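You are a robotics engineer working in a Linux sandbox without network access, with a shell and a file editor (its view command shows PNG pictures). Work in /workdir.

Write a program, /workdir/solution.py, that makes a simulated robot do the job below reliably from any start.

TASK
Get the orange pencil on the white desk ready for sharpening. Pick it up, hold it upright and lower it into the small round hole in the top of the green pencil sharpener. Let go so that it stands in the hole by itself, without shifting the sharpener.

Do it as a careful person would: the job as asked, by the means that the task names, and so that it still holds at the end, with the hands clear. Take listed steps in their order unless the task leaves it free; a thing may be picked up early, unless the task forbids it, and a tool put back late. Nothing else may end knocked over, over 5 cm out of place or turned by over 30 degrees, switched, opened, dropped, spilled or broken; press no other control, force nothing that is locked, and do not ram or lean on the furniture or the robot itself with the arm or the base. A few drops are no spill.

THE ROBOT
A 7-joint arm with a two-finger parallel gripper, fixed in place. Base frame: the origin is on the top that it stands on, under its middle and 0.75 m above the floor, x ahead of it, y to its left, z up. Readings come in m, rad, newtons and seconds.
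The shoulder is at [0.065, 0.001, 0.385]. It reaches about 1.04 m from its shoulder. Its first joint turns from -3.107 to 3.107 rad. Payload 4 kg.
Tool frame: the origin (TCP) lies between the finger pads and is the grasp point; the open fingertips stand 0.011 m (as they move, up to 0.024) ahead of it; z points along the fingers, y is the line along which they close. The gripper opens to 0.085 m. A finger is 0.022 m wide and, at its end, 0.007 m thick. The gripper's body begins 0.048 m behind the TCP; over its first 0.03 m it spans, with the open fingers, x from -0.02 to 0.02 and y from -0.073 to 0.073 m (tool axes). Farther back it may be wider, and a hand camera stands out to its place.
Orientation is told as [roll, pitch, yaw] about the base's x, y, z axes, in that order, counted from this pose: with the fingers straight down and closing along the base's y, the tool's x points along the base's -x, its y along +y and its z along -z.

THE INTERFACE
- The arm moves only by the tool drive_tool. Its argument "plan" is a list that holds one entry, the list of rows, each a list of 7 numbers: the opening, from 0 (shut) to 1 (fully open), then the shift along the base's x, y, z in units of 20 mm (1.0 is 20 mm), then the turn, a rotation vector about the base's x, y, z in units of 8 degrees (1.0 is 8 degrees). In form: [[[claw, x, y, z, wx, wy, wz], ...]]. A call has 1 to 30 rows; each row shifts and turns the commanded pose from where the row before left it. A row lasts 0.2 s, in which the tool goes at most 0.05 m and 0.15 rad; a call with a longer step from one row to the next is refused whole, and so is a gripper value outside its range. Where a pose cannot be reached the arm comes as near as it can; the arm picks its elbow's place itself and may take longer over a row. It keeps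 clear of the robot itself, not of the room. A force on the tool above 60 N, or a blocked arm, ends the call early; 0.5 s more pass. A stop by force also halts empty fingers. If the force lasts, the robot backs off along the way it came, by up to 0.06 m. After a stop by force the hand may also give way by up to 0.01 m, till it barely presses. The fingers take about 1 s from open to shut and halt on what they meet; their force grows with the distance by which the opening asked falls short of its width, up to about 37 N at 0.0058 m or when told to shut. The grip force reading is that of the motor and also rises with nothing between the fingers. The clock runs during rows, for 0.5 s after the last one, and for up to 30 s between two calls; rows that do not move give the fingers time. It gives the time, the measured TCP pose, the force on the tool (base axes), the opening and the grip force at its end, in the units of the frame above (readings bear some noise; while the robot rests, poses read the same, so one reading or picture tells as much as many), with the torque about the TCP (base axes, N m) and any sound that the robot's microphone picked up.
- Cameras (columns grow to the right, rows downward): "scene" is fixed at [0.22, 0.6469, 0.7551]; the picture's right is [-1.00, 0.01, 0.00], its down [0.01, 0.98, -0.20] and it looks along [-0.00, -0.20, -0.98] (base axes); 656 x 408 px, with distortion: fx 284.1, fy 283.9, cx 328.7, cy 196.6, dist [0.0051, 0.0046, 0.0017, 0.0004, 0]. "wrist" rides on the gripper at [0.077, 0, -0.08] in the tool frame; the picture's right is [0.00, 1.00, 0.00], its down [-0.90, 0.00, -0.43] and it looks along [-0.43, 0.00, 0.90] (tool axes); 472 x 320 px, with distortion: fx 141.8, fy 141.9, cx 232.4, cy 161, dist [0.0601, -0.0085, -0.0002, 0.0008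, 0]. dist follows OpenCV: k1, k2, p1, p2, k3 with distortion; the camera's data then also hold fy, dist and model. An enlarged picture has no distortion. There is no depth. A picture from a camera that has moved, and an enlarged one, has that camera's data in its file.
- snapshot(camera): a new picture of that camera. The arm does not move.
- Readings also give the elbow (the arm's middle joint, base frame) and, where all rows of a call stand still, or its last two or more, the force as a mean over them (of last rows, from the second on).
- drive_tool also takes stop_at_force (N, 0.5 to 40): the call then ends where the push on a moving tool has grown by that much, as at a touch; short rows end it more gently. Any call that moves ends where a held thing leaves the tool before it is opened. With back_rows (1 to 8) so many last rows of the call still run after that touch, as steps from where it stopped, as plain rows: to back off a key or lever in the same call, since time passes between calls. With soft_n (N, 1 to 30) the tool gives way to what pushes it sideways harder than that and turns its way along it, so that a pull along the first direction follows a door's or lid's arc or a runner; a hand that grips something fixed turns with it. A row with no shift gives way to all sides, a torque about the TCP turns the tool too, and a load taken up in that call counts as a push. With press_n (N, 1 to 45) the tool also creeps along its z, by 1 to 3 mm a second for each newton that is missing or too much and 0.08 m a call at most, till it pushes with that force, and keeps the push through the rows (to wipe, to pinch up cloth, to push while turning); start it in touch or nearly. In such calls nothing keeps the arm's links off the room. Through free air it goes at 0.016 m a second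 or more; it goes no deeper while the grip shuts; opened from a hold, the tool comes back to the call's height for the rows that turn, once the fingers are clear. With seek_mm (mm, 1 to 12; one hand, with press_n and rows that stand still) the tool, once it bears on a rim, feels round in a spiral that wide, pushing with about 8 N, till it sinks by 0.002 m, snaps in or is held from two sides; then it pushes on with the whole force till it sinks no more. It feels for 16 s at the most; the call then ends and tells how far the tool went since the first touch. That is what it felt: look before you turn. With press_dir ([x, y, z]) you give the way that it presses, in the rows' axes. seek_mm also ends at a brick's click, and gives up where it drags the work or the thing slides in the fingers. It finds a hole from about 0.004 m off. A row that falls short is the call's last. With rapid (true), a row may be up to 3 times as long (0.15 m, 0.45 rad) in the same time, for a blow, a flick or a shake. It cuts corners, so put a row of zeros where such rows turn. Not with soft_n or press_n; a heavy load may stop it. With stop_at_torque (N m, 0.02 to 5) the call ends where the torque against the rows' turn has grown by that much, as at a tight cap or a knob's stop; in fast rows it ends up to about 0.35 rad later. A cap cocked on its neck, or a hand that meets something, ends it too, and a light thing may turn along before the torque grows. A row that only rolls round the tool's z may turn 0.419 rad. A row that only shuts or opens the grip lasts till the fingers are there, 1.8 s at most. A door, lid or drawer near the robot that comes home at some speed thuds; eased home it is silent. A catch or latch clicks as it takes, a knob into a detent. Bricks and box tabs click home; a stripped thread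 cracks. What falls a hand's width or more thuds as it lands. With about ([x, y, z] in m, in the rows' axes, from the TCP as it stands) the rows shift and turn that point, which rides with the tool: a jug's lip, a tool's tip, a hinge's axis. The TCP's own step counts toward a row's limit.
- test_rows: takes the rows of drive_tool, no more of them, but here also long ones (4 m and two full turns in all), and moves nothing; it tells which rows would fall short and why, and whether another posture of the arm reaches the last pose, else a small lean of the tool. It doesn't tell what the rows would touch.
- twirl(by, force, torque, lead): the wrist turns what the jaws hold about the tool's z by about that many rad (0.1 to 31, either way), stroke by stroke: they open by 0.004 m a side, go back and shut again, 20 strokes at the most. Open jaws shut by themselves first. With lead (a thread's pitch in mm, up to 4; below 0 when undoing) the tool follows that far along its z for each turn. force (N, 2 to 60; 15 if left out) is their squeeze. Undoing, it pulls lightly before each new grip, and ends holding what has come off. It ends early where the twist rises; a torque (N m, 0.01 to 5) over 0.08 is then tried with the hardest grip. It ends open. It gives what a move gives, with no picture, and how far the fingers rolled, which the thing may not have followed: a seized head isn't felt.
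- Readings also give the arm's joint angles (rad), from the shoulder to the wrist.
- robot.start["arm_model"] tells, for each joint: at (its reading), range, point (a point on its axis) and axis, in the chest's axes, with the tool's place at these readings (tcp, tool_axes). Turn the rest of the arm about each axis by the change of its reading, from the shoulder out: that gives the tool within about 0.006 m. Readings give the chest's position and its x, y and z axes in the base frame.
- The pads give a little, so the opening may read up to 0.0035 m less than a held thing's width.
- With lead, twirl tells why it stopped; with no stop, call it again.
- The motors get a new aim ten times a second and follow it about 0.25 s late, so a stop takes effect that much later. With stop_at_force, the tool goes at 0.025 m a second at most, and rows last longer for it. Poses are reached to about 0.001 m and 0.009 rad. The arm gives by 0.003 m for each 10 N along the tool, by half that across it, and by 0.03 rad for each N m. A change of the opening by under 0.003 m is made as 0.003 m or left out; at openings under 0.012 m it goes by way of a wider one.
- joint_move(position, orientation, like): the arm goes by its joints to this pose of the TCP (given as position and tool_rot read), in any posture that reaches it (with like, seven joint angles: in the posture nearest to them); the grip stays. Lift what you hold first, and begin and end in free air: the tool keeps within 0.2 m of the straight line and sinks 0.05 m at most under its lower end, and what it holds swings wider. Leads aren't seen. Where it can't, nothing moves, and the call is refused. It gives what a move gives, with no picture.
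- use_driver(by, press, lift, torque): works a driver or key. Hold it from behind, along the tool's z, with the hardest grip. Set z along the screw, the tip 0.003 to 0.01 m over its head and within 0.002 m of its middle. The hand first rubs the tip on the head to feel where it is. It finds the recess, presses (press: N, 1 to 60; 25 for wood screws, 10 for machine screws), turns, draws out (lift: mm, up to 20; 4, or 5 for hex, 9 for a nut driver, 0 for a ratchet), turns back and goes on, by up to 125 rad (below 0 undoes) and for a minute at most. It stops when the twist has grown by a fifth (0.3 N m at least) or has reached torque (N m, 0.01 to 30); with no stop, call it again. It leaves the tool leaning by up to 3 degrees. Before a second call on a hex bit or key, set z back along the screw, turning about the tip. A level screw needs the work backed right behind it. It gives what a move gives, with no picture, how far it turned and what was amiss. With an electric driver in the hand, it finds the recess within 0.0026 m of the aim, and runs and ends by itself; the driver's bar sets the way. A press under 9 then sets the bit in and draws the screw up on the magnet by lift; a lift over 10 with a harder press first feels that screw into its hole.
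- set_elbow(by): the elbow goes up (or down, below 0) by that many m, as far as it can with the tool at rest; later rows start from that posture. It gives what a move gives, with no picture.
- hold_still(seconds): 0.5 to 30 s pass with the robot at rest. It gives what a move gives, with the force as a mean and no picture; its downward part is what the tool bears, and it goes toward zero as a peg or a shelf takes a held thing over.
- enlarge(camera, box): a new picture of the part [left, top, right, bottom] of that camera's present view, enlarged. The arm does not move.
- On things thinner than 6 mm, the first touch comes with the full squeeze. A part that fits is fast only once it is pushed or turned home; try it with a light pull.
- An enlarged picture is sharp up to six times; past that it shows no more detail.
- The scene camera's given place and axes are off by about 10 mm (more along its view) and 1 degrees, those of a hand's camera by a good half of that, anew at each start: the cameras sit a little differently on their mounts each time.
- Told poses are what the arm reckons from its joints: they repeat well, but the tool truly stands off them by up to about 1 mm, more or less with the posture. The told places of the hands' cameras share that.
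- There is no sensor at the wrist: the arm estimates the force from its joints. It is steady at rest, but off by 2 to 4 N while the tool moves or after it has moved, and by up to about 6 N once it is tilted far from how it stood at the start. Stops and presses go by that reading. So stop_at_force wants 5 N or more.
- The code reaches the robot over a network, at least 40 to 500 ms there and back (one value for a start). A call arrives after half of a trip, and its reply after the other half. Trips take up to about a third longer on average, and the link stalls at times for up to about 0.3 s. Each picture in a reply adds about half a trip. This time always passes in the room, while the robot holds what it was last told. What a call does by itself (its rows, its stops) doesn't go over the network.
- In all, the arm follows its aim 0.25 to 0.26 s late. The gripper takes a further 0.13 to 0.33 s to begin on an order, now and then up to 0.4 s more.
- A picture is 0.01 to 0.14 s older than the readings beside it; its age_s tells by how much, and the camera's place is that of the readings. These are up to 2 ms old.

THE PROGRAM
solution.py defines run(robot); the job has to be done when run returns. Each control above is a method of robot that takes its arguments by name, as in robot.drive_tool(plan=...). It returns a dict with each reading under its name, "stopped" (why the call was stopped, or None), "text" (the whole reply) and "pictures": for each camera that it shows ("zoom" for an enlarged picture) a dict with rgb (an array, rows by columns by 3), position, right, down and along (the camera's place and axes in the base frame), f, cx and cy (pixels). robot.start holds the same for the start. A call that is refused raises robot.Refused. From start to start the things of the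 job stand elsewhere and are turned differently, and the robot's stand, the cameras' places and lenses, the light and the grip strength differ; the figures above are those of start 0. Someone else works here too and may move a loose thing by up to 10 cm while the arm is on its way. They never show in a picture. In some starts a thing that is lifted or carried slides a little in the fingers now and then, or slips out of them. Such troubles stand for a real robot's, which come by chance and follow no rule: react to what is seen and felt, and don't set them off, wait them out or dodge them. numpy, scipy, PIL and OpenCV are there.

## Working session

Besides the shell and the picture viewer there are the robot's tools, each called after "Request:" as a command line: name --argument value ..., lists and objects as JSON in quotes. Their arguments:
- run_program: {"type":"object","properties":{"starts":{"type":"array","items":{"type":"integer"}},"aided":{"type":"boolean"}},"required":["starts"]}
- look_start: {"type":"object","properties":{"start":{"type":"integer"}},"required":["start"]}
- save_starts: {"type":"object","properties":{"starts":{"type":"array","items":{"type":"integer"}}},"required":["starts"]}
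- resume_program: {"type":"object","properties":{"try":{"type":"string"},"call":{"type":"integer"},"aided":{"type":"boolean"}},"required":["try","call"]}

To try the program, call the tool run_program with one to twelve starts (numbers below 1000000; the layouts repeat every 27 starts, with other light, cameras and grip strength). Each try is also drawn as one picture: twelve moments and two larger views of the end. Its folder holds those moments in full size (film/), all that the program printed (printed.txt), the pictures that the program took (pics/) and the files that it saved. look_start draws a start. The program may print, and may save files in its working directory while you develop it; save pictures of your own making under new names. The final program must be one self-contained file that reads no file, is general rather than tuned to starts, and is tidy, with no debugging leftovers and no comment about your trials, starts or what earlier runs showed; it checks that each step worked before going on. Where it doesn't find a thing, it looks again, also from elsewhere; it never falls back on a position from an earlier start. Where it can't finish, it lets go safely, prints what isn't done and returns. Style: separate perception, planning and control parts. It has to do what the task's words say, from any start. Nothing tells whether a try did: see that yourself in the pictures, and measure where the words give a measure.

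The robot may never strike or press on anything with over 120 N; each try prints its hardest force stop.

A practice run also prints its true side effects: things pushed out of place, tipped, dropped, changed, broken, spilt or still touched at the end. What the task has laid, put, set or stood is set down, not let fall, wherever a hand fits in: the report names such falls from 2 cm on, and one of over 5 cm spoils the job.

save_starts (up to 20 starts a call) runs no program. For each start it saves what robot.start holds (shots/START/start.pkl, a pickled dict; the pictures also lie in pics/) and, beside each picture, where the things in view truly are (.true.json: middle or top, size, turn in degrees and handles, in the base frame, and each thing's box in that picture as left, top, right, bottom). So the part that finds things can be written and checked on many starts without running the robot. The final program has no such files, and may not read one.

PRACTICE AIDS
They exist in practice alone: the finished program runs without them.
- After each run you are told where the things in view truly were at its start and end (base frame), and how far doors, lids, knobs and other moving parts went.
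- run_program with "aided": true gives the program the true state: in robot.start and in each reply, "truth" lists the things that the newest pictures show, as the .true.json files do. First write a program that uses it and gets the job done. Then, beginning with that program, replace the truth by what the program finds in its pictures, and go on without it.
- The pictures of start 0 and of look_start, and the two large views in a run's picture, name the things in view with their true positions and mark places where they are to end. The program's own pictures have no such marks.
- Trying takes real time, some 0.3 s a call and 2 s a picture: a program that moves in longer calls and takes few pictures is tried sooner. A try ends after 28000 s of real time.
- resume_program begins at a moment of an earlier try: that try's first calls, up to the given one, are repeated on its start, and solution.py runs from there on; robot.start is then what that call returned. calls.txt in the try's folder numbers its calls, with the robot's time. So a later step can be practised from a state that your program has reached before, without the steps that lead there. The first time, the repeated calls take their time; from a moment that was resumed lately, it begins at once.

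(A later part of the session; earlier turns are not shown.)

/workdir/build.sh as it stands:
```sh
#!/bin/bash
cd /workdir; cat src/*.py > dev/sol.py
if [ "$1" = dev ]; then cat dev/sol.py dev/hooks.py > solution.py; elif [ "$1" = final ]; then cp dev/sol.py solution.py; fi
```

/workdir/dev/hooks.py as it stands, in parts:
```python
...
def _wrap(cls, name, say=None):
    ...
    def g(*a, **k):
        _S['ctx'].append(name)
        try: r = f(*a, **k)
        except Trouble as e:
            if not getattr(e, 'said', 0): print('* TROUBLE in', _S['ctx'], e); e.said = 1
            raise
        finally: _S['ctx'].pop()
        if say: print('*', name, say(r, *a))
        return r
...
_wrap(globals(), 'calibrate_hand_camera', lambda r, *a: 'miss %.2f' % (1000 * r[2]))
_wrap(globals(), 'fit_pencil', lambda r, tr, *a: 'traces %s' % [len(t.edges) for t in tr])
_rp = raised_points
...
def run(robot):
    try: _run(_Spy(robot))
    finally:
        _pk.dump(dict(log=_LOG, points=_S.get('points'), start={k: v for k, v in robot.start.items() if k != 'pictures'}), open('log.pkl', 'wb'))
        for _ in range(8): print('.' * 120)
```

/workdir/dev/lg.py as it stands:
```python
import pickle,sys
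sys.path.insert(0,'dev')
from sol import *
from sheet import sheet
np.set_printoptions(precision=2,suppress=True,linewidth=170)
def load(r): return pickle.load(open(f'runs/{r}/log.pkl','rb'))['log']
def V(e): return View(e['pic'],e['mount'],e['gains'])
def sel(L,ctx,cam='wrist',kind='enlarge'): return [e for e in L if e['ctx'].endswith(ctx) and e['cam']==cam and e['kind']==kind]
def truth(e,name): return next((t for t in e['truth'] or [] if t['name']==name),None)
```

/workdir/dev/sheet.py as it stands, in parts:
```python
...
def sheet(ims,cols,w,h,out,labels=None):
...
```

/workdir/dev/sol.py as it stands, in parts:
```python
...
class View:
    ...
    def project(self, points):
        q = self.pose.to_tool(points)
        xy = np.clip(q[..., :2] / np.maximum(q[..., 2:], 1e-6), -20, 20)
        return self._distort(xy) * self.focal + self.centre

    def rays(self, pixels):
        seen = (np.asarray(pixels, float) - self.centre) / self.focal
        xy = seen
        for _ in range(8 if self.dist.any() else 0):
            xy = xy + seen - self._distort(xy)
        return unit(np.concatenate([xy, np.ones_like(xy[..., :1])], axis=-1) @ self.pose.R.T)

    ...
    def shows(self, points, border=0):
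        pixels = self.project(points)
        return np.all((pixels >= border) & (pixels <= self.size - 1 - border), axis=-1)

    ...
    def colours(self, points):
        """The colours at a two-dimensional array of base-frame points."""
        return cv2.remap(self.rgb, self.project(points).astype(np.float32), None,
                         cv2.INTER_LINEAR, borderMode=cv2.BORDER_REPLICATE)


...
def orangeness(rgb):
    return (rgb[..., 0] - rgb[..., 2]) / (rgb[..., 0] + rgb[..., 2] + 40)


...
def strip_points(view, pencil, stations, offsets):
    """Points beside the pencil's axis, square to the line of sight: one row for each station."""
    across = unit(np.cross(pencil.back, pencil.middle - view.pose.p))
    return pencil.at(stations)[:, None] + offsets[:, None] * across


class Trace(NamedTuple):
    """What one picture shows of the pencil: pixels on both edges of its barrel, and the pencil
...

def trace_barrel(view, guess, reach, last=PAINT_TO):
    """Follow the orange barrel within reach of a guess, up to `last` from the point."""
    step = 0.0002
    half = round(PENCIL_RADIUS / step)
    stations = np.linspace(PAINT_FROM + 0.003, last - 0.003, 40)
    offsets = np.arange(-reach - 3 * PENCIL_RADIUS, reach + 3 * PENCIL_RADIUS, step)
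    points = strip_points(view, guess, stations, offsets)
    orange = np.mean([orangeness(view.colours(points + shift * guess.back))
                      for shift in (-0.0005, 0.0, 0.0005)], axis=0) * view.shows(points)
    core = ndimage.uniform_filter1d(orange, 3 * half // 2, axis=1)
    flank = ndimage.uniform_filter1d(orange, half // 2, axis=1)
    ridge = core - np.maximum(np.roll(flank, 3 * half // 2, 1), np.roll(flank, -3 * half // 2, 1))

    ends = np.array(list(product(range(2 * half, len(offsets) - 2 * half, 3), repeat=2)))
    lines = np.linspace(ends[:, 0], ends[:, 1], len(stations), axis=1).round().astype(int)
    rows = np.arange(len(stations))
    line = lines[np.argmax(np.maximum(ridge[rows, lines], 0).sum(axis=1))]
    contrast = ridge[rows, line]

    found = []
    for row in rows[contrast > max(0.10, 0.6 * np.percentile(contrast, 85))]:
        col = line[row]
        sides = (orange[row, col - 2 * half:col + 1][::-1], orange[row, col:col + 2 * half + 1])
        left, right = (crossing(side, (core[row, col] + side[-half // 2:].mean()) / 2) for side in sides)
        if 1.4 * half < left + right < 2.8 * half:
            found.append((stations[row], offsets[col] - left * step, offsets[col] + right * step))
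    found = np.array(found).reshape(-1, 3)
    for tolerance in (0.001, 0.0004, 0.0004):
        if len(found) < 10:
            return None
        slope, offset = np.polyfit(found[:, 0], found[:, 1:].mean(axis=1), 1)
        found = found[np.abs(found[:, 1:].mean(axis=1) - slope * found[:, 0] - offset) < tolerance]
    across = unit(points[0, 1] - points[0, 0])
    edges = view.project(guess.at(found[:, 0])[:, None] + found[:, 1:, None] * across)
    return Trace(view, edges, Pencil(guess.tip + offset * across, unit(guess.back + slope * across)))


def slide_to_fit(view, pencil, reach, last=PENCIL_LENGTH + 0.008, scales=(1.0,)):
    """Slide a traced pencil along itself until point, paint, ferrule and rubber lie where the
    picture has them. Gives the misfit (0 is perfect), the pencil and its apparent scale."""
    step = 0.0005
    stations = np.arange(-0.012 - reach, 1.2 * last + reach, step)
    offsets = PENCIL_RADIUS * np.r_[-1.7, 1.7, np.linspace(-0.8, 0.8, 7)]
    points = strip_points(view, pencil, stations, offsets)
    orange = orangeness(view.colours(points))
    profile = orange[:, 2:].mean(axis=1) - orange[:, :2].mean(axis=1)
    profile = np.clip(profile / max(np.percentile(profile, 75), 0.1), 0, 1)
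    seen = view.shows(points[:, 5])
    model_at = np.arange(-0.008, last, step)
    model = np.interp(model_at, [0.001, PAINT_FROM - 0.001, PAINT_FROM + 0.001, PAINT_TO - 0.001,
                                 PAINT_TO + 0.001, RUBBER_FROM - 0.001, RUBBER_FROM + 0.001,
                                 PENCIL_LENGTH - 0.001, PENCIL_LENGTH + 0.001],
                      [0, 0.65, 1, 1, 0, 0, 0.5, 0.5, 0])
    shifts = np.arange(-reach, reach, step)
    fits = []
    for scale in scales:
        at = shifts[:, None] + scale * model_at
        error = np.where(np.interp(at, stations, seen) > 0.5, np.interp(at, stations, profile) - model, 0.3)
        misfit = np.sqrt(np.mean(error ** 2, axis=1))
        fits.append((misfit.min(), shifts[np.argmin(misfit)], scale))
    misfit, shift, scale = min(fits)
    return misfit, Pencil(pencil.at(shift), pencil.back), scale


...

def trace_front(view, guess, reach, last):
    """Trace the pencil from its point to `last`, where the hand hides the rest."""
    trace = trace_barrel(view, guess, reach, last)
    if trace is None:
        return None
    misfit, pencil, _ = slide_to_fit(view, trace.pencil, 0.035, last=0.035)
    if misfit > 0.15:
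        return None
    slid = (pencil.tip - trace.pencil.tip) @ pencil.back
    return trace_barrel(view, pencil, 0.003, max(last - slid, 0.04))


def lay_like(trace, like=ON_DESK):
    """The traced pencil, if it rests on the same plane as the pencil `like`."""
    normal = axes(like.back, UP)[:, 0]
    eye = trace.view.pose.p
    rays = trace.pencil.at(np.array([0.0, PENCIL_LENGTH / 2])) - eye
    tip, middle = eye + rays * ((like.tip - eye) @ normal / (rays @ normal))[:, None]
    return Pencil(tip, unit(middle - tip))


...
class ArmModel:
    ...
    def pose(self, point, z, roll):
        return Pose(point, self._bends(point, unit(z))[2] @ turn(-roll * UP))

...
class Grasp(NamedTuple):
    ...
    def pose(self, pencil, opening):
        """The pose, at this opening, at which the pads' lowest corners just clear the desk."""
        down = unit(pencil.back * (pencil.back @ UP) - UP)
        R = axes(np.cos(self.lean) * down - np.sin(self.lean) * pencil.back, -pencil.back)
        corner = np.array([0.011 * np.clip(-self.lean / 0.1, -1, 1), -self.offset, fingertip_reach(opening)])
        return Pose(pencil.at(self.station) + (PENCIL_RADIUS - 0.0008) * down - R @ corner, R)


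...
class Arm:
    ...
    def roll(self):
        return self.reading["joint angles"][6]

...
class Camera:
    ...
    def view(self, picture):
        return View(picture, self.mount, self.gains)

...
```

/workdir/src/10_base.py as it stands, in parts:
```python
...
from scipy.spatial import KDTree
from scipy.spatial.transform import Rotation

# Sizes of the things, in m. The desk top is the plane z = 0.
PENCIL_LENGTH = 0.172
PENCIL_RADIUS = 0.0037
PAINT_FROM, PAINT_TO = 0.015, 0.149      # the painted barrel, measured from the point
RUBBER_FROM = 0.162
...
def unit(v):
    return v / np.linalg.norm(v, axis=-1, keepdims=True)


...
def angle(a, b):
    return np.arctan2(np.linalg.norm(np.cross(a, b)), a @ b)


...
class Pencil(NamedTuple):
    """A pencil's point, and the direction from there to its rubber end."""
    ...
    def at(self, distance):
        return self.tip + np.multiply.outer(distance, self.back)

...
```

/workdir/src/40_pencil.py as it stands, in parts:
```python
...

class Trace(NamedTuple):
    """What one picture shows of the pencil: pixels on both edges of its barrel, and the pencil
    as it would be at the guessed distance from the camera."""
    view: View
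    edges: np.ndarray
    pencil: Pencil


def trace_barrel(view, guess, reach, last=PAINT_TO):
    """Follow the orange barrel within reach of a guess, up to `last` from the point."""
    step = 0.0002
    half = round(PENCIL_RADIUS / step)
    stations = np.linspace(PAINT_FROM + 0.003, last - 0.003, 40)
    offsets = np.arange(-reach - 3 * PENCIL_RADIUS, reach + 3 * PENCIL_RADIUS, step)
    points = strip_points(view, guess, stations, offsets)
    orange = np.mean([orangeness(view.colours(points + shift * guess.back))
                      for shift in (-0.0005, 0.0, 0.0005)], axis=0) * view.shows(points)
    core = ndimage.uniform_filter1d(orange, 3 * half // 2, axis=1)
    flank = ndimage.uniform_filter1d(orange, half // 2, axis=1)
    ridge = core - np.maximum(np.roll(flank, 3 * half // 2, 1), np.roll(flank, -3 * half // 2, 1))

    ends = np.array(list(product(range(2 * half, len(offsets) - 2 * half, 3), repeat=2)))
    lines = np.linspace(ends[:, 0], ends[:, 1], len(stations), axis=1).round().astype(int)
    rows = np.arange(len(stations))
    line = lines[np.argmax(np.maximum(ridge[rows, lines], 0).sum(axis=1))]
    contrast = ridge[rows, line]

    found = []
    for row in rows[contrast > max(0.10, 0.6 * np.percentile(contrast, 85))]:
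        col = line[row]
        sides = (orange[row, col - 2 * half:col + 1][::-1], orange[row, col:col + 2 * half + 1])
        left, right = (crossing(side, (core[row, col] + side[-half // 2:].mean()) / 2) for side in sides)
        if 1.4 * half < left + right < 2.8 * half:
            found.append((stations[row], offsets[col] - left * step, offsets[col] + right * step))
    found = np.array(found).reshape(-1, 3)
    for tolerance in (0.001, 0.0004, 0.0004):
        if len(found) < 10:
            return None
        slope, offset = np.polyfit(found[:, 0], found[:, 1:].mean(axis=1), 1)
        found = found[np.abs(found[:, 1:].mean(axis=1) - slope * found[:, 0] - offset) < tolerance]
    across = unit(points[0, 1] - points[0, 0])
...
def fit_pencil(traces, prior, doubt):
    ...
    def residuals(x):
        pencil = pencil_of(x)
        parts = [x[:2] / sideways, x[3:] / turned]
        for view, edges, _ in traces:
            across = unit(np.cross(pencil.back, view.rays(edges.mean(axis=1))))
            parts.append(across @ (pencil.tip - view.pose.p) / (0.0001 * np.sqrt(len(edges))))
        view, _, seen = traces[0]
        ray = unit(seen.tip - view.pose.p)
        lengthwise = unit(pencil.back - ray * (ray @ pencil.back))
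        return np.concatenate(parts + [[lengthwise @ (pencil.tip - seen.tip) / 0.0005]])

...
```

View /workdir/dev/o.png

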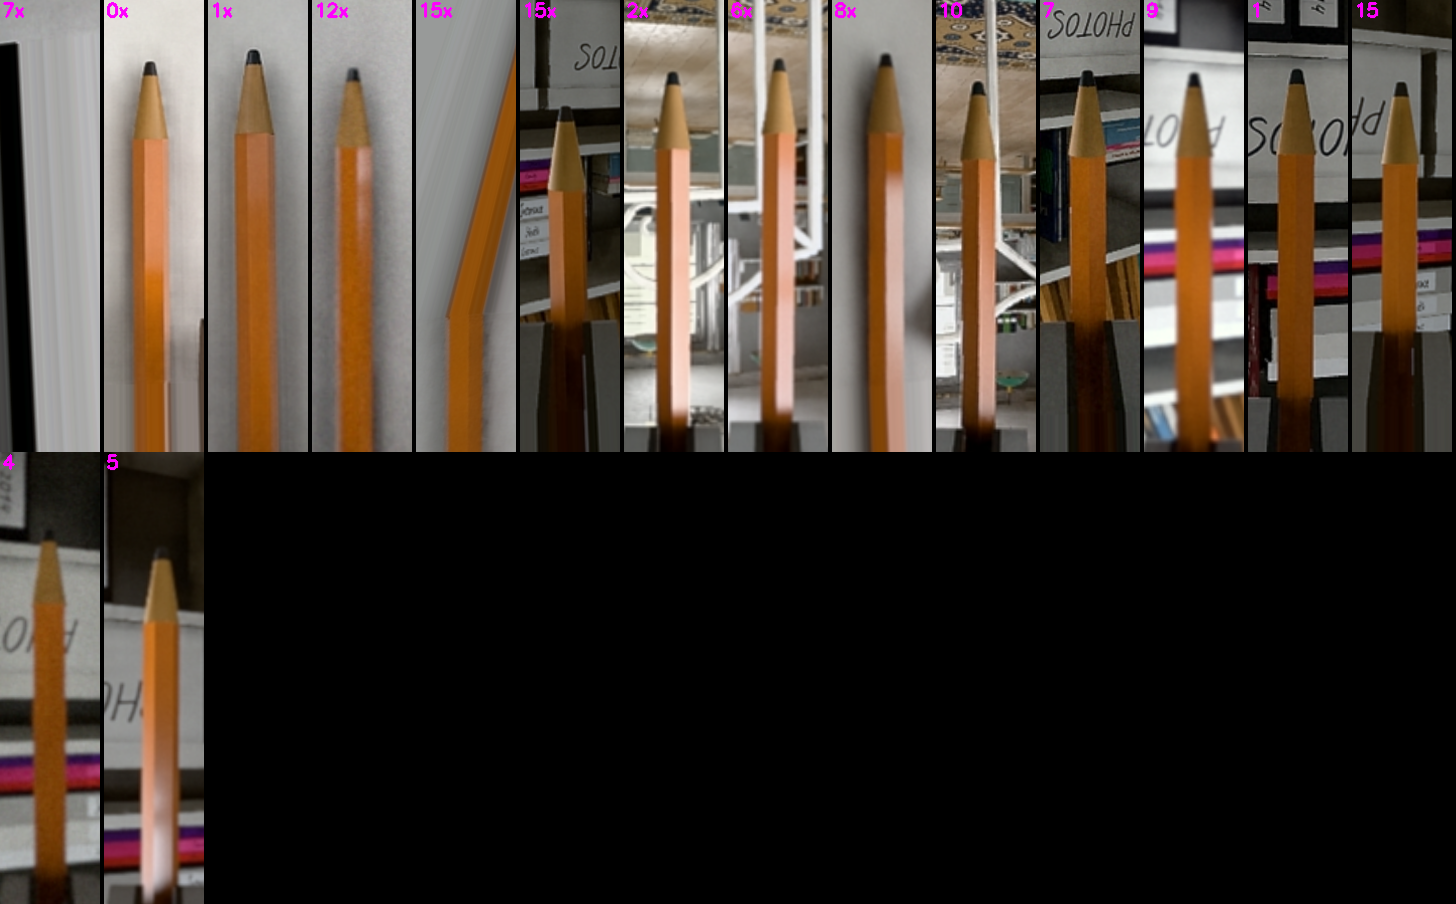

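```bash
cd /workdir && python - <<'EOF'
p='src/40_pencil.py'; s=open(p).read()
old=s[s.index('def trace_barrel('):s.index('def slide_to_fit(')]
new='''def trace_barrel(view, guess, reach, last=PAINT_TO):
    """Follow the orange barrel within reach of a guess, up to `last` from the point. Its colour
    tells where it runs; as highlights can bleach it, its edges are taken from any sharp change."""
    step = 0.0002
    half = round(PENCIL_RADIUS / step)
    stations = np.linspace(PAINT_FROM + 0.003, last - 0.003, 40)
    offsets = np.arange(-reach - 3 * PENCIL_RADIUS, reach + 3 * PENCIL_RADIUS, step)
    points = strip_points(view, guess, stations, offsets)
    rgb = np.mean([view.colours(points + shift * guess.back) for shift in (-0.0005, 0.0, 0.0005)], axis=0)
    orange = np.clip(orangeness(rgb), -0.05, 0.35) * view.shows(points)
    core = ndimage.uniform_filter1d(orange, 3 * half // 2, axis=1)
    flank = ndimage.uniform_filter1d(orange, half // 2, axis=1)
    ridge = core - np.maximum(np.roll(flank, 3 * half // 2, 1), np.roll(flank, -3 * half // 2, 1))

    ends = np.array(list(product(range(2 * half, len(offsets) - 2 * half, 3), repeat=2)))
    lines = np.linspace(ends[:, 0], ends[:, 1], len(stations), axis=1).round().astype(int)
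    rows = np.arange(len(stations))
    line = lines[np.argmax(np.maximum(ridge[rows, lines], 0).sum(axis=1))]
    contrast = ridge[rows, line]

    change = np.linalg.norm(ndimage.gaussian_filter1d(np.sqrt(rgb + 10), 1.5, axis=1, order=1), axis=-1)
    span = np.arange(2 * half // 3, 3 * half // 2)
    found = []
    for row in rows[contrast > max(0.07, 0.4 * np.percentile(contrast, 85))]:
        left, right = (span[0] + summit(change[row, line[row] + side * span]) for side in (-1, 1))
        if 1.55 * half < left + right < 2.6 * half:
            found.append((stations[row], offsets[line[row]] - left * step, offsets[line[row]] + right * step))
    found = np.array(found).reshape(-1, 3)
    if len(found) < 10:
        return None
    slope, offset, _, _ = theilslopes(found[:, 1:].mean(axis=1), found[:, 0], method="joint")
    for tolerance in (0.0005, 0.0003):
        found = found[np.abs(found[:, 1:].mean(axis=1) - slope * found[:, 0] - offset) < tolerance]
        if len(found) < 10:
            return None
        slope, offset = np.polyfit(found[:, 0], found[:, 1:].mean(axis=1), 1)
    across = unit(points[0, 1] - points[0, 0])
    edges = view.project(guess.at(found[:, 0])[:, None] + found[:, 1:, None] * across)
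    return Trace(view, edges, Pencil(guess.tip + offset * across, unit(guess.back + slope * across)))


def find_point(view, pencil, reach):
    """Slide a traced pencil along itself to where its middle line shows dark lead, then yellowish
    wood, then redder paint. None if there is no such place within reach."""
    step = 0.0002
    stations = np.arange(-reach, reach + PAINT_FROM + 0.01, step)
    points = strip_points(view, pencil, stations, np.linspace(-0.0012, 0.0012, 7))
    rgb = cv2.blur(view.colours(points), (3, 1))
    count = round(2 * reach / step)

    def over(image, first, last, combine=np.mean):
        """For each place of the point, the image's value between these distances from it."""
        windows = np.lib.stride_tricks.sliding_window_view(image, round((last - first) / step), axis=0)
        return combine(windows, axis=-1)[round(first / step):][:count]

    red = rgb[..., 0] + 10
    yellow = (rgb[..., 1] - (rgb[..., 0] + rgb[..., 2]) / 2) / red
    lead = 1 - over(red, LEAD_LENGTH - 0.0016, LEAD_LENGTH) / over(red, LEAD_LENGTH, LEAD_LENGTH + 0.0016)
    paint = over(yellow, PAINT_FROM - 0.005, PAINT_FROM) - over(yellow, PAINT_FROM, PAINT_FROM + 0.005)
    wood = over(orangeness(rgb) * view.shows(points), LEAD_LENGTH + 0.002, PAINT_FROM + 0.005, np.min)
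    score = (lead + 3 * paint) * (lead > 0.25) * (paint > 0.01) * (wood > 0.08)
    best = score.max(axis=1).argmax()
    return Pencil(pencil.at(stations[best]), pencil.back) if score[best].max() > 0.4 else None


'''
s=s.replace(old,new)
old=s[s.index('def trace_front('):s.index('def lay_like(')]
new='''def trace_front(view, guess, reach, last):
    """Trace the pencil from its point to `last`, where the hand hides the rest."""
    trace = trace_barrel(view, guess, reach, last)
    pencil = None if trace is None else find_point(view, trace.pencil, 0.035)
    return None if pencil is None else trace._replace(pencil=pencil)


'''
s=s.replace(old,new)
open(p,'w').write(s)
p='src/20_view.py'; s=open(p).read()
s=s.rstrip('\n')+'''


def summit(profile):
    """The fractional index of a profile's highest peak, or NaN if that lies at an end."""
    k = np.argmax(profile)
    if k in (0, len(profile) - 1):
        return np.nan
    before, peak, after = profile[k - 1:k + 2]
    return k + (after - before) / (4 * peak - 2 * (before + after))


'''
open(p,'w').write(s)
p='src/10_base.py'; s=open(p).read()
s=s.replace("PAINT_FROM, PAINT_TO = 0.015, 0.149 ","LEAD_LENGTH = 0.003\nPAINT_FROM, PAINT_TO = 0.017, 0.149 ")
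s=s.replace("from scipy.spatial.transform import Rotation\n","from scipy.spatial.transform import Rotation\nfrom scipy.stats import theilslopes\n")
open(p,'w').write(s)
EOF
./build.sh; cat > dev/a4.py <<'EOF'
from lg import *
import sol
D=pickle.load(open('dev/ds.pkl','rb')); R={}
for d in D:
    v=d['view']; t=trace_front(v,d['guess'],.008,d['last']); k=(d['run'][9:],d['ctx'][:4])
    if t is None: R.setdefault(k,[]).append('%d:%s'%(d['n'],'nobarrel' if trace_barrel(v,d['guess'],.008,d['last']) is None else 'nopoint')); continue
    e=t.pencil.tip-d['true'].tip; ac=unit(np.cross(d['true'].back,d['true'].tip-v.pose.p))
    ray=unit(d['true'].tip-v.pose.p); lw=unit(d['true'].back-ray*(ray@d['true'].back))
    w=np.linalg.norm(v.rays(t.edges[:,0])-v.rays(t.edges[:,1]),axis=1)*np.linalg.norm(np.cross(d['true'].back,d['true'].tip-v.pose.p))
    R.setdefault(k,[]).append('(%d %.1f %.1f)'%(len(t.edges),1000*e@ac,1000*e@d['true'].back))
for k,r in R.items(): print(*k,*r[:7])
EOF
python dev/a4.py
```

```text
10 appr (40 0.1 -5.2)
10 pick (40 -0.1 -5.0)
10 refi (27 0.5 -2.8) (32 1.6 -3.7)
7 appr 40:nobarrel (40 0.2 -2.4)
7 pick (40 0.6 -2.0)
7 refi (38 -0.9 -2.8) (30 0.7 -2.6)
9 appr (40 0.6 -4.4)
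9 pick (40 0.8 -4.8)
9 refi (36 -0.2 -3.2) (35 0.2 -3.0)
0 appr (18 -2.8 -3.8) (37 -1.0 -2.4) (40 -0.9 -3.2) (40 -0.8 -3.2) (40 -1.1 -3.0) (40 -0.9 -3.2) (39 -1.1 -3.2)
0 pick (32 -1.0 -2.0)
1 appr (31 0.4 -2.0) (28 -0.2 -5.4) (33 0.1 -5.0)
1 pick (40 -0.5 -5.0)
1 refi (27 0.9 -4.3) (32 0.3 -3.9)
11 appr (34 -0.1 -4.0) 92:nobarrel (25 0.1 -3.4) (39 0.3 -2.8) (40 -0.6 -3.0)
11 pick (14 -0.1 -4.2) (40 -0.3 -3.6) (38 -0.8 -4.0) (39 0.1 -3.2) (39 -0.2 -3.2)
12 appr (35 0.7 -3.4) (40 -1.3 -1.8) (23 -1.4 -1.8) (30 -1.0 -2.0) (28 -1.1 -1.8) (22 -0.9 -2.0) (31 -1.1 -2.0)
12 pick (29 -0.4 -2.2)
15 appr 46:nopoint 89:nobarrel (35 0.1 -4.4) (18 0.7 -4.4)
15 pick (40 0.6 -4.0) 226:nobarrel
15 refi (34 -3.2 -2.2) (34 -3.0 -3.0) (30 -1.3 -2.7) (37 -0.4 -3.3)
2 appr (26 -0.2 -3.2) (33 -1.0 -3.0) (36 0.0 -3.2) (40 0.0 -2.0)
2 pick (40 0.6 -3.2) (40 -0.8 -2.8) (40 0.4 -2.4) (28 -0.8 -2.8)
2 refi 103:nobarrel (17 -1.4 -3.2) (17 -0.3 -3.1) (28 -0.3 -3.0) 228:nobarrel
20 appr 47:nobarrel (40 0.8 -4.2) (40 -0.5 -3.6) (40 0.8 -4.0)
20 pick (40 -0.8 -3.2) (40 0.8 -4.4) (40 -0.2 -3.4) (40 0.3 -3.0)
3 appr (40 0.9 -3.6) 99:nobarrel 155:nobarrel (40 0.3 -4.0) (40 1.7 -4.0)
3 pick (40 0.0 -3.6) 104:nobarrel (40 1.4 -3.6) (40 2.4 -3.4)
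4 appr (27 -1.0 -1.8)
4 pick (29 0.7 -1.8)
4 refi (32 0.2 -3.6) (32 0.8 -3.4)
5 appr (33 0.1 -5.0)
5 pick (32 0.4 -4.6)
5 refi (21 1.7 -4.3) (25 0.4 -4.4) (25 1.4 -3.6)
6 appr (40 2.3 -4.0) 102:nobarrel (24 0.9 -2.4) (26 0.5 -1.4)
6 pick (31 -2.0 -3.8) 107:nopoint (22 0.9 -2.4) (29 0.7 -1.6)
6 refi (19 1.0 -2.6) 172:nobarrel
8 appr (12 0.6 -5.0) (37 -0.2 -4.6) (16 -2.0 -3.8) (40 -1.5 -4.2)
8 pick (36 -0.7 -4.2) (17 -2.0 -4.8) (17 -1.4 -4.2)
```

```bash
cd /workdir && cat > dev/a5.py <<'EOF'
from lg import *
D=pickle.load(open('dev/ds.pkl','rb')); ims=[]
for d in D:
    v=d['view']; t=trace_barrel(v,d['guess'],.008,d['last'])
    if t is None or len(t.edges)<20 or find_point(v,t.pencil,.035) is None:
        g=d['guess']; st=np.arange(-.015,.075,.0002); of=np.arange(-.01,.01,.0002)
        P=strip_points(v,g,st,of); im=np.clip(v.colours(P),0,255).astype(np.uint8).copy()
        if t is not None:
            px=v.project(P).reshape(-1,2); k=KDTree(px).query(t.edges.reshape(-1,2))[1]
            for r,c in zip(*np.unravel_index(k,P.shape[:2])): cv2.circle(im,(int(c),int(r)),1,(0,0,255),-1)
        cv2.putText(im,d['run'][9:]+':%d'%d['n'],(2,16),0,.6,(255,0,255),2); ims.append(im)
print(len(ims)); sheet(ims[:28],14,104,452,'dev/o.png')
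EOF
python dev/a5.py
```

```text
24
```

View /workdir/dev/o.png

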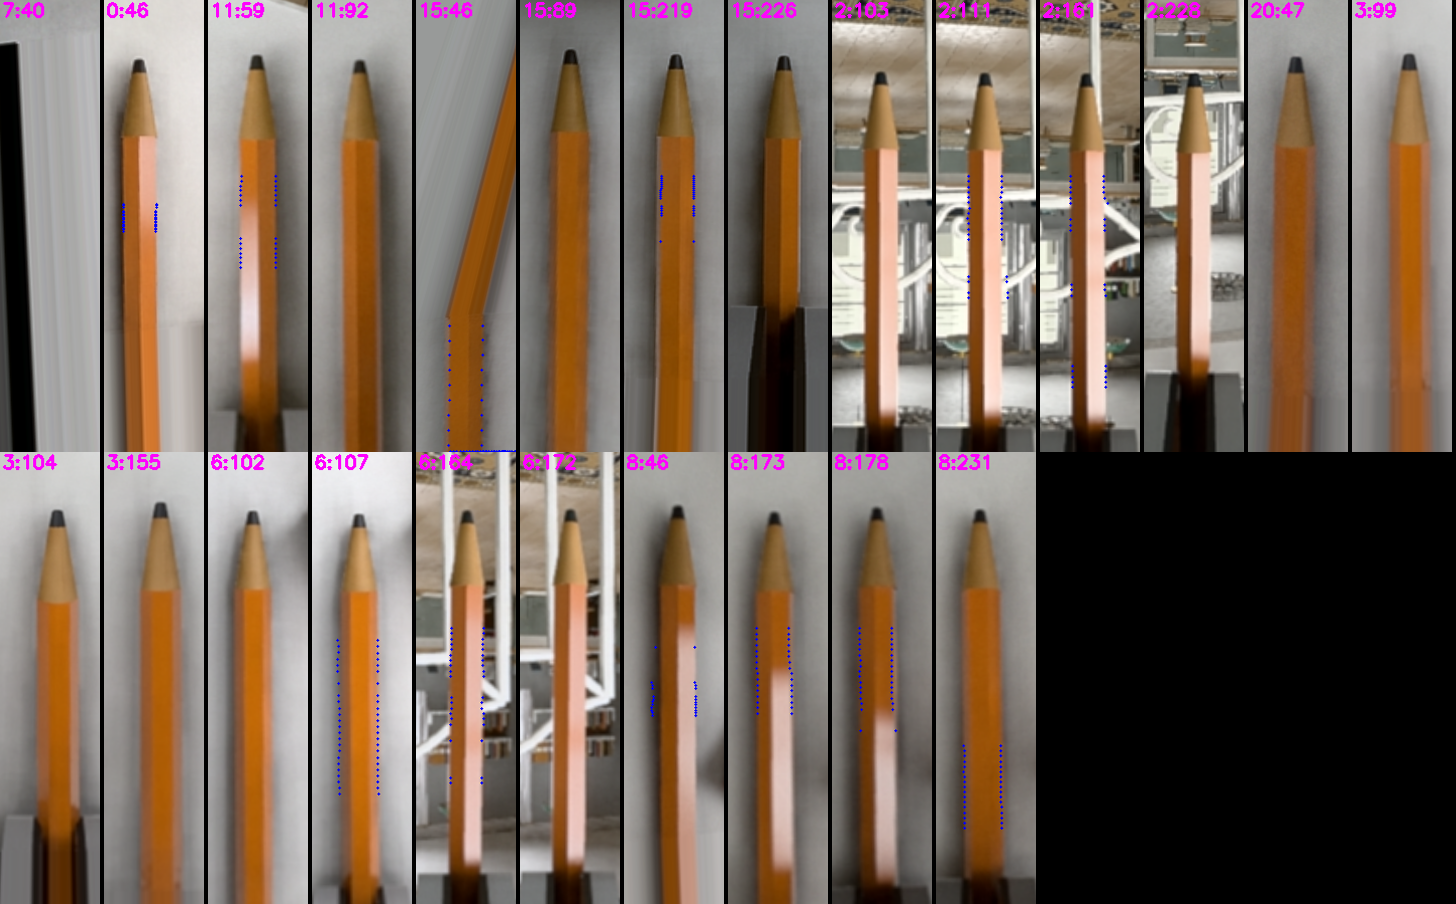

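```bash
cd /workdir && python - <<'EOF'
p='src/40_pencil.py'; s=open(p).read()
old=s[s.index('class Trace('):s.index('def find_point(')]
new='''class Trace(NamedTuple):
    """What one picture shows of the pencil: the pencil as it would be at the guessed distance
    from the camera, and the first and last point of its axis that were seen."""
    view: View
    pencil: Pencil
    seen: np.ndarray


def trace_barrel(view, guess, reach, last=PAINT_TO):
    """Follow the orange barrel within reach of a guess, up to `last` from the point. Its colour
    tells where it runs; as highlights can bleach it, its outline is any pair of sharp edges."""
    step, count = 0.0002, 40
    half = round(PENCIL_RADIUS / step)
    stations, rows = np.linspace(PAINT_FROM + 0.004, last - 0.003, count), np.arange(count)
    offsets = np.arange(-reach - 3 * PENCIL_RADIUS, reach + 3 * PENCIL_RADIUS, step)
    points = strip_points(view, guess, stations, offsets)
    rgb = np.mean([view.colours(points + shift * guess.back) for shift in (-0.0005, 0.0, 0.0005)], axis=0)

    def lines_between(firsts, lasts):
        ends = np.array(list(product(firsts, lasts)))
        return np.linspace(ends[:, 0], ends[:, 1], count, axis=1).round().astype(int)

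    orange = np.clip(orangeness(rgb), -0.05, 0.35) * view.shows(points)
    core = ndimage.uniform_filter1d(orange, 3 * half // 2, axis=1)
    flank = ndimage.uniform_filter1d(orange, half // 2, axis=1)
    ridge = core - np.maximum(np.roll(flank, 3 * half // 2, 1), np.roll(flank, -3 * half // 2, 1))
    columns = range(2 * half + 2, len(offsets) - 2 * half - 2, 3)
    lines = lines_between(columns, columns)
    line = lines[np.argmax(np.maximum(ridge[rows, lines], 0).sum(axis=1))]
    shown = rows[ridge[rows, line] > 0.07]
    if len(shown) < 12:
        return None

    change = np.linalg.norm(ndimage.gaussian_filter1d(np.sqrt(rgb + 10), 1.5, axis=1, order=1), axis=-1)
    change = np.sqrt(change)
    play = np.arange(-12, 13)
    lines = lines_between(line[0] + play, line[-1] + play)
    scores = [change[shown, lines[:, shown] - width].sum(axis=1) * change[shown, lines[:, shown] + width].sum(axis=1)
              for width in range(half - 2, half + 4)]
    line = lines[np.argmax(np.max(scores, axis=0))]
    axis = np.linspace(points[0, line[0]], points[-1, line[-1]], count)
    back = unit(axis[-1] - axis[0])
    return Trace(view, Pencil(axis[0] - stations[0] * back, back), axis[shown[[0, -1]]])


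'''
s=s.replace(old,new)
s=s.replace('''        for view, edges, _ in traces:
            across = unit(np.cross(pencil.back, view.rays(edges.mean(axis=1))))
            parts.append(across @ (pencil.tip - view.pose.p) / (0.0001 * np.sqrt(len(edges))))
        view, _, seen = traces[0]
''','''        for view, _, points in traces:
            across = unit(np.cross(pencil.back, points - view.pose.p))
            parts.append(across @ (pencil.tip - view.pose.p) / 0.0003)
        view, seen, _ = traces[0]
''')
s=s.replace('''    stations = np.arange(-reach, reach + PAINT_FROM + 0.01, step)
''','''    stations = np.arange(-reach - LEAD_LENGTH, reach + PAINT_FROM + 0.01, step)
''')
s=s.replace("[round(first / step):][:count]","[round((LEAD_LENGTH + first) / step):][:count]")
s=s.replace("over(red, LEAD_LENGTH - 0.0016, LEAD_LENGTH) / over(red, LEAD_LENGTH, LEAD_LENGTH + 0.0016)","over(red, -0.0016, 0) / over(red, 0, 0.0016)")
s=s.replace("LEAD_LENGTH + 0.002, PAINT_FROM + 0.005, np.min)","0.002, PAINT_FROM + 0.005, np.min)")
s=s.replace("Pencil(pencil.at(stations[best]), pencil.back)","Pencil(pencil.at(best * step - reach), pencil.back)")
open(p,'w').write(s)
p='src/20_view.py'; s=open(p).read()
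s=s[:s.index('def summit(')]
open(p,'w').write(s)
p='src/10_base.py'; s=open(p).read()
s=s.replace("LEAD_LENGTH = 0.003\nPAINT_FROM, PAINT_TO = 0.017, 0.149      # the painted barrel, measured from the point","LEAD_LENGTH = 0.003                      # ahead of the wooden point, from which lengths are measured\nPAINT_FROM, PAINT_TO = 0.014, 0.149      # the painted barrel")
s=s.replace("from scipy.stats import theilslopes\n","")
open(p,'w').write(s)
p='dev/hooks.py'; s=open(p).read()
s=s.replace("[len(t.edges) for t in tr]","[round(1000 * float(np.linalg.norm(t.seen[1] - t.seen[0]))) for t in tr]")
s=s.replace("for _ in range(8): print('.' * 120)","for _ in range(20): print('.' * 128)\n        print('SUMMARY', _S.get('troubles'))")
s=s.replace("e.said = 1\n","e.said = 1; _S.setdefault('troubles', []).append(str(e)[:45])\n")
open(p,'w').write(s)
EOF
./build.sh; sed -i '/w=np.linalg.norm/d; s/len(t.edges)/1000*np.linalg.norm(t.seen[1]-t.seen[0])/' dev/a4.py; python dev/a4.py
```

```text
10 appr (33 0.2 -2.2)
10 pick (38 -0.0 -2.0)
10 refi (43 -0.5 0.2) (42 0.8 -0.7)
7 appr 40:nobarrel (16 0.1 0.6)
7 pick (19 0.7 1.0)
7 refi (19 -0.7 0.2) (25 0.5 0.4)
9 appr (39 0.7 -1.4)
9 pick (39 1.4 -1.8)
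9 refi (43 -0.4 -0.0) (42 0.2 -0.0)
0 appr (12 -3.4 -0.8) (39 -1.0 0.6) (18 -0.7 -0.2) (17 -0.7 -0.2) (18 -0.9 0.2) (18 -0.7 -0.2) (18 -0.9 -0.2)
0 pick (59 -0.1 1.0)
1 appr 46:nopoint (39 -0.9 -2.4) (29 -1.2 -2.0)
1 pick (30 -0.3 -2.0)
1 refi (33 0.8 -1.3) (34 0.3 -0.9)
11 appr (39 -0.1 -1.0) (41 -1.1 -0.6) (41 0.1 -0.4) (40 0.3 0.2) (39 -0.5 0.0)
11 pick (39 -0.1 -1.2) (41 -0.3 -0.6) (40 -0.7 -1.0) (40 0.0 -0.2) (41 -0.1 -0.2)
12 appr (40 0.6 -0.4) (50 -1.3 1.2) (50 -0.9 1.2) (49 -0.9 1.0) (50 -0.6 1.2) (50 -0.9 1.0) (49 -1.1 1.0)
12 pick (42 -0.5 0.8)
15 appr 46:nopoint (46 0.7 -2.4) (15 0.1 -1.4) (17 0.5 -1.4)
15 pick (12 0.1 -1.0) (18 0.7 -1.0)
15 refi (21 -3.1 0.8) (21 -2.8 -0.0) (22 -1.4 0.3) (22 -1.2 -0.3)
2 appr (39 -0.1 -0.2) (39 -0.9 0.2) (41 0.0 -0.2) (31 0.1 1.0)
2 pick (39 0.4 -0.4) (41 -0.7 0.2) (42 0.4 0.6) (31 -0.7 0.4)
2 refi (43 -0.5 -0.6) (43 -0.6 -0.2) (44 -0.1 -0.1) (44 -0.1 -0.0) (33 0.2 0.4)
20 appr (30 -1.5 -0.6) (42 0.7 -1.0) (32 -0.6 -0.6) (32 0.7 -1.0)
20 pick (28 -1.1 -0.2) (40 0.8 -1.4) (30 -0.5 -0.4) (30 0.1 0.0)
3 appr (31 0.9 -0.6) (29 0.5 -1.0) (39 0.3 -2.0) (30 0.6 -1.0) (28 1.5 -1.0)
3 pick (31 0.3 -0.6) (29 0.5 -0.2) (29 1.4 -0.6) (29 2.3 -0.4)
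4 appr (40 -1.1 1.2)
4 pick (42 0.6 1.2)
4 refi (43 0.2 -0.6) (44 0.8 -0.4)
5 appr (38 0.3 -2.0)
5 pick (39 0.4 -1.6)
5 refi (42 1.6 -1.3) (45 0.3 -1.2) (44 1.4 -0.6)
6 appr (29 2.1 -1.0) 102:nopoint (45 0.9 0.6) (44 0.3 1.6)
6 pick (26 -2.0 -0.8) 107:nopoint (44 0.9 0.6) (45 0.5 1.4)
6 refi (43 1.0 0.2) (43 0.8 0.1)
8 appr 46:nopoint (41 -0.3 -1.6) (46 -1.3 -0.8) (43 -1.3 -1.2)
8 pick (39 -0.5 -1.2) (43 -1.9 -1.8) (41 -0.8 -1.2)
```

```bash
cd /workdir && cat > dev/a6.py <<'EOF'
from lg import *
D=pickle.load(open('dev/ds.pkl','rb')); ims=[]
Y=[]
for d in D:
    v=d['view']; t=trace_barrel(v,d['guess'],.008,d['last'])
    if t is None: continue
    p=find_point(v,t.pencil,.035)
    g=p or t.pencil
    c=v.colours(strip_points(v,g,np.array([-.0015,.002,.007,.011,.018,.022]),np.linspace(-.0003,.0003,3))).mean(axis=1)
    if p is None:
        print(d['run'],d['n'],c.round().tolist(),1000*(t.pencil.tip-d['guess'].tip)); ims.append(np.clip(v.colours(strip_points(v,g,np.arange(-.015,.075,.0002),np.arange(-.01,.01,.0002))),0,255).astype(np.uint8))
    else: Y.append(c)
Y=np.array(Y); R,G,B=Y[...,0],Y[...,1],Y[...,2]
for n,f in dict(y=(G-(R+B)/2)/(R+10),gr=G/(R+10),br=B/(R+10)).items():
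    print(n,np.percentile(f[:,3],[0,5,50,95,100]),np.percentile(f[:,4],[0,5,50,95,100]),np.percentile(f[:,3]-f[:,4],[0,5,50,95,100]))
print(np.percentile(R[:,0]/R[:,1],[0,5,50,95,100]))
sheet(ims,14,104,452,'dev/o.png')
EOF
python dev/a6.py
```

```text
006_start1 46 [[123.0, 70.0, 27.0], [124.0, 70.0, 25.0], [123.0, 67.0, 23.0], [122.0, 66.0, 20.0], [124.0, 67.0, 11.0], [117.0, 88.0, 52.0]] [29.5  20.72  0.06]
006_start15 46 [[144.0, 146.0, 144.0], [145.0, 147.0, 144.0], [143.0, 146.0, 144.0], [144.0, 146.0, 144.0], [133.0, 134.0, 133.0], [124.0, 125.0, 124.0]] [-0.31 -0.32 -0.2 ]
006_start6 102 [[162.0, 160.0, 161.0], [121.0, 97.0, 70.0], [137.0, 102.0, 55.0], [146.0, 108.0, 60.0], [170.0, 97.0, 34.0], [170.0, 97.0, 34.0]] [ 2.28  1.78 -0.12]
006_start6 107 [[186.0, 186.0, 187.0], [131.0, 103.0, 69.0], [158.0, 119.0, 68.0], [164.0, 121.0, 66.0], [203.0, 116.0, 32.0], [202.0, 115.0, 30.0]] [ 1.77  1.38 -0.07]
006_start8 46 [[99.0, 97.0, 92.0], [67.0, 61.0, 54.0], [62.0, 45.0, 25.0], [79.0, 53.0, 20.0], [101.0, 58.0, 22.0], [106.0, 60.0, 23.0]] [-0.4   2.04 -1.09]
y [0.01 0.02 0.03 0.09 0.14] [-0.07 -0.07 -0.02  0.01  0.03] [0.   0.03 0.07 0.1  0.12]
gr [0.62 0.65 0.69 0.72 0.73] [0.46 0.49 0.53 0.69 0.82] [-0.1  -0.    0.15  0.2   0.22]
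br [0.13 0.24 0.38 0.45 0.48] [0.04 0.05 0.16 0.54 0.77] [-0.32 -0.17  0.19  0.33  0.41]
[0.06 0.14 0.28 0.4  1.2 ]
```

```bash
cd /workdir && python - <<'EOF'
p='src/40_pencil.py'; s=open(p).read()
s=s.replace("    line = lines[np.argmax(np.max(scores, axis=0))]\n","    line = lines[np.argmax(np.max(scores, axis=0) * ridge[shown, lines[:, shown]].sum(axis=1))]\n")
s=s.replace("np.linspace(-0.0012, 0.0012, 7))\n    rgb = cv2.blur","np.arange(-12, 13) * step)\n    rgb = cv2.blur")
s=s.replace('''    """Slide a traced pencil along itself to where its middle line shows dark lead, then yellowish
    wood, then redder paint. None if there is no such place within reach."""''','''    """The place on or just beside a traced pencil's axis that shows dark lead, then yellowish
    wood, then redder paint. None if there is no such place within reach of its point."""''')
s=s.replace('''    best = score.max(axis=1).argmax()
    return Pencil(pencil.at(best * step - reach), pencil.back) if score[best].max() > 0.4 else None
''','''    if score.max() < 0.4:
        return None
    row = score.max(axis=1).argmax()
    weights = np.maximum(score[row] - 0.6 * score.max(), 0)
    return weights @ points[row + round(LEAD_LENGTH / step)] / weights.sum()
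''')
s=s.replace('''    pencil = None if trace is None else find_point(view, trace.pencil, 0.035)
    return None if pencil is None else trace._replace(pencil=pencil)
''','''    tip = None if trace is None else find_point(view, trace.pencil, 0.035)
    if tip is None:
        return None
    return Trace(view, Pencil(tip, unit(trace.seen[1] - tip)), np.array([tip, trace.seen[1]]))
''')
open(p,'w').write(s)
EOF
./build.sh; cat > dev/a4.py <<'EOF'
from lg import *
D=pickle.load(open('dev/ds.pkl','rb')); R={}; ims=[]; E=[]
for d in D:
    v=d['view']; t=trace_front(v,d['guess'],.008,d['last']); k=(d['run'][9:],d['ctx'][:4])
    if t is None: print(d['run'],d['n'],'nobarrel' if trace_barrel(v,d['guess'],.008,d['last']) is None else 'nopoint'); continue
    b=trace_barrel(v,d['guess'],.008,d['last']).pencil; off=1000*np.linalg.norm(np.cross(t.pencil.tip-b.tip,b.back))
    E.append((off,np.degrees(angle(t.pencil.back,d['true'].back)),np.degrees(angle(b.back,d['true'].back))))
    im=np.clip(v.colours(strip_points(v,t.pencil,np.arange(-.006,.066,.0002),np.arange(-40,41)*.0002)),0,255).astype(np.uint8).copy()
    im[::6,[20,60]]=(0,0,255); im[30,:10]=(255,0,0); im[:25:3,40]=(0,255,0); cv2.putText(im,d['run'][9:]+':%d'%d['n'],(2,350),0,.5,(255,0,255),2); ims.append((off,d['n'],im))
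print(np.percentile(E,[50,90,100],axis=0))
sheet([i[2] for i in sorted(ims,key=lambda i:-i[0])[:36]],18,84,362,'dev/o.png')
EOF
python dev/a4.py
```

```text
005_start7 40 nobarrel
006_start1 46 nopoint
006_start15 46 nopoint
006_start6 102 nopoint
006_start6 107 nopoint
[[0.19 0.3  0.  ]
 [0.61 0.91 0.57]
 [1.49 2.14 1.04]]
```

View /workdir/dev/o.png

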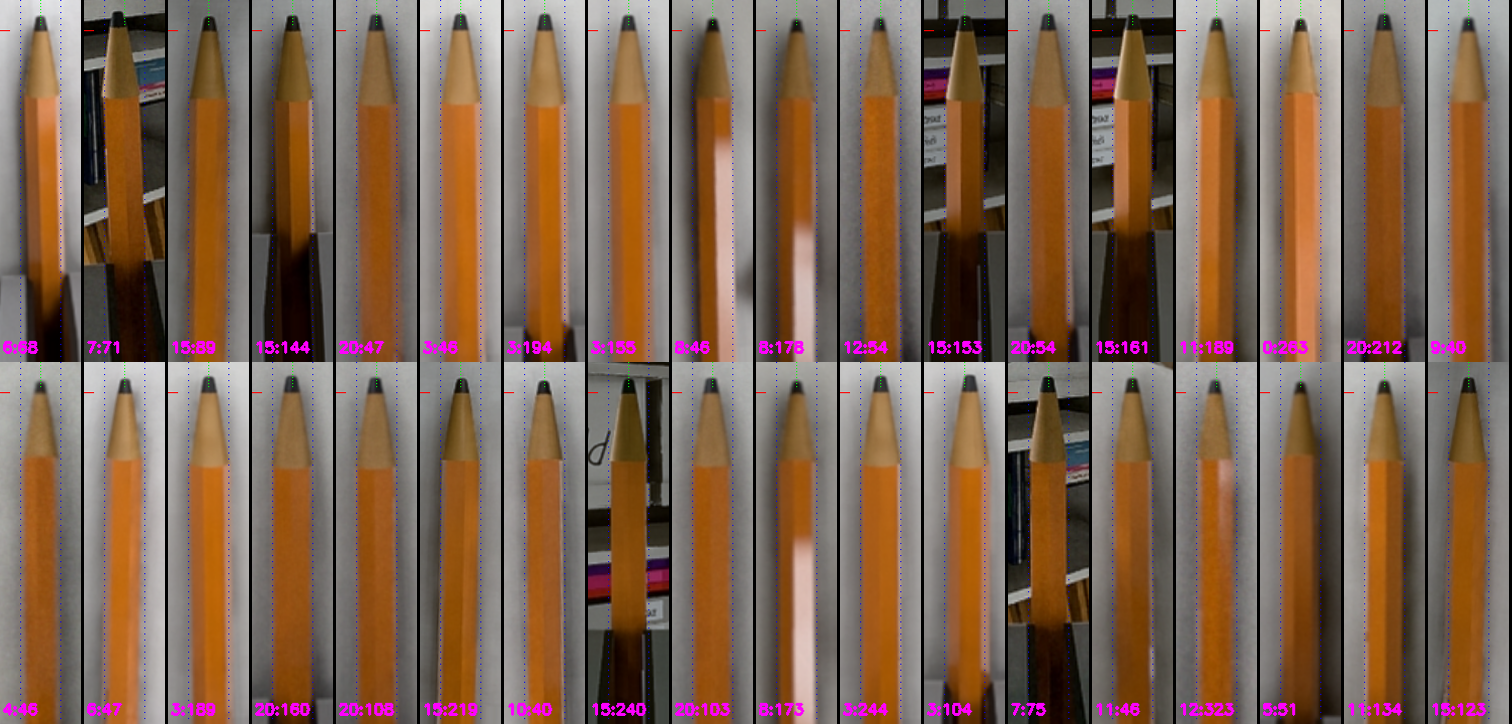

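```bash
cd /workdir; cat > dev/a7.py <<'EOF'
from lg import *
D=pickle.load(open('dev/ds.pkl','rb')); ims=[]; lab=[]
for d in D:
    if (d['run'],d['n']) in (('006_start6',102),('006_start6',107),('006_start1',46)):
        v=d['view']; t=trace_barrel(v,d['guess'],.008,d['last']); im=v.picture['rgb'].copy()
        for P,c in ((d['guess'],(0,255,0)),(t.pencil,(0,0,255))):
            for x,y in v.project(P.at(np.linspace(0,d['last'],12))): cv2.circle(im,(int(x),int(y)),1,c,-1)
        ims.append(im); lab.append(d['n'])
for s in (0,8,15):
    L=load(f'006_start{s}'); txt=open(f'runs/006_start{s}/printed.txt').read().split('\n')
    for k,l in enumerate(txt):
        if 'TROUBLE' in l and 'no longer' in l:
            n=int([x for x in txt[:k] if x.startswith('  #')][-1].split()[0][1:])
            es=[e for e in L if n<e['n']<=n+2]
            for e in es: ims.append(e['pic']['rgb']); lab.append('%d:%d'%(s,e['n']))
            print(s,n,truth(es[0],'pencil'),[x[:150] for x in txt[:k] if x.startswith('* find_p') or x.startswith('* plan_g')][-2:])
sheet(ims,4,400,280,'dev/o.png',lab)
EOF
python dev/a7.py
```

```text
0 49 {'name': 'pencil', 'centre': [0.315, 0.58, 0.004], 'size': [0.172, 0.008, 0.008], 'yaw': -19.0, 'tilt': 0, 'foot_top_z': [0.0, 0.008]} ['* plan_grasp st 0.090 lean 22 w 0.028 off 0.000 gap 0.0082', '* plan_grasp st 0.100 lean 22 w 0.028 off 0.000 gap 0.0090']
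8 49 {'name': 'pencil', 'centre': [0.286, 0.639, 0.004], 'size': [0.172, 0.008, 0.008], 'yaw': 11.0, 'tilt': 54, 'foot_top_z': [-0.002, 0.009]} ['* plan_grasp st 0.090 lean 22 w 0.020 off 0.000 gap 0.0095', '* plan_grasp st 0.090 lean 22 w 0.020 off 0.000 gap 0.0092']
8 129 {'name': 'pencil', 'centre': [0.285, 0.642, 0.004], 'size': [0.172, 0.008, 0.008], 'yaw': 11.0, 'tilt': 68, 'foot_top_z': [-0.001, 0.009]} ['* find_pencil tip [370.2 659.5   3.7] mid [285.9 642.4   3.7] back [-980.2 -198.1    0. ]TRUE [0.285, 0.642, 0.004] yaw 11.0 tilt 68 z [-0.001, 0.009]', '* plan_grasp st 0.090 lean 15 w 0.028 off 0.000 gap 0.0206']
15 49 {'name': 'pencil', 'centre': [0.378, 0.667, 0.004], 'size': [0.172, 0.008, 0.008], 'yaw': -44.0, 'tilt': 0, 'foot_top_z': [0.0, 0.008]} ['* plan_grasp st 0.080 lean 0 w 0.040 off 0.012 gap 0.0311', '* plan_grasp st 0.080 lean 0 w 0.040 off 0.012 gap 0.0304']
```

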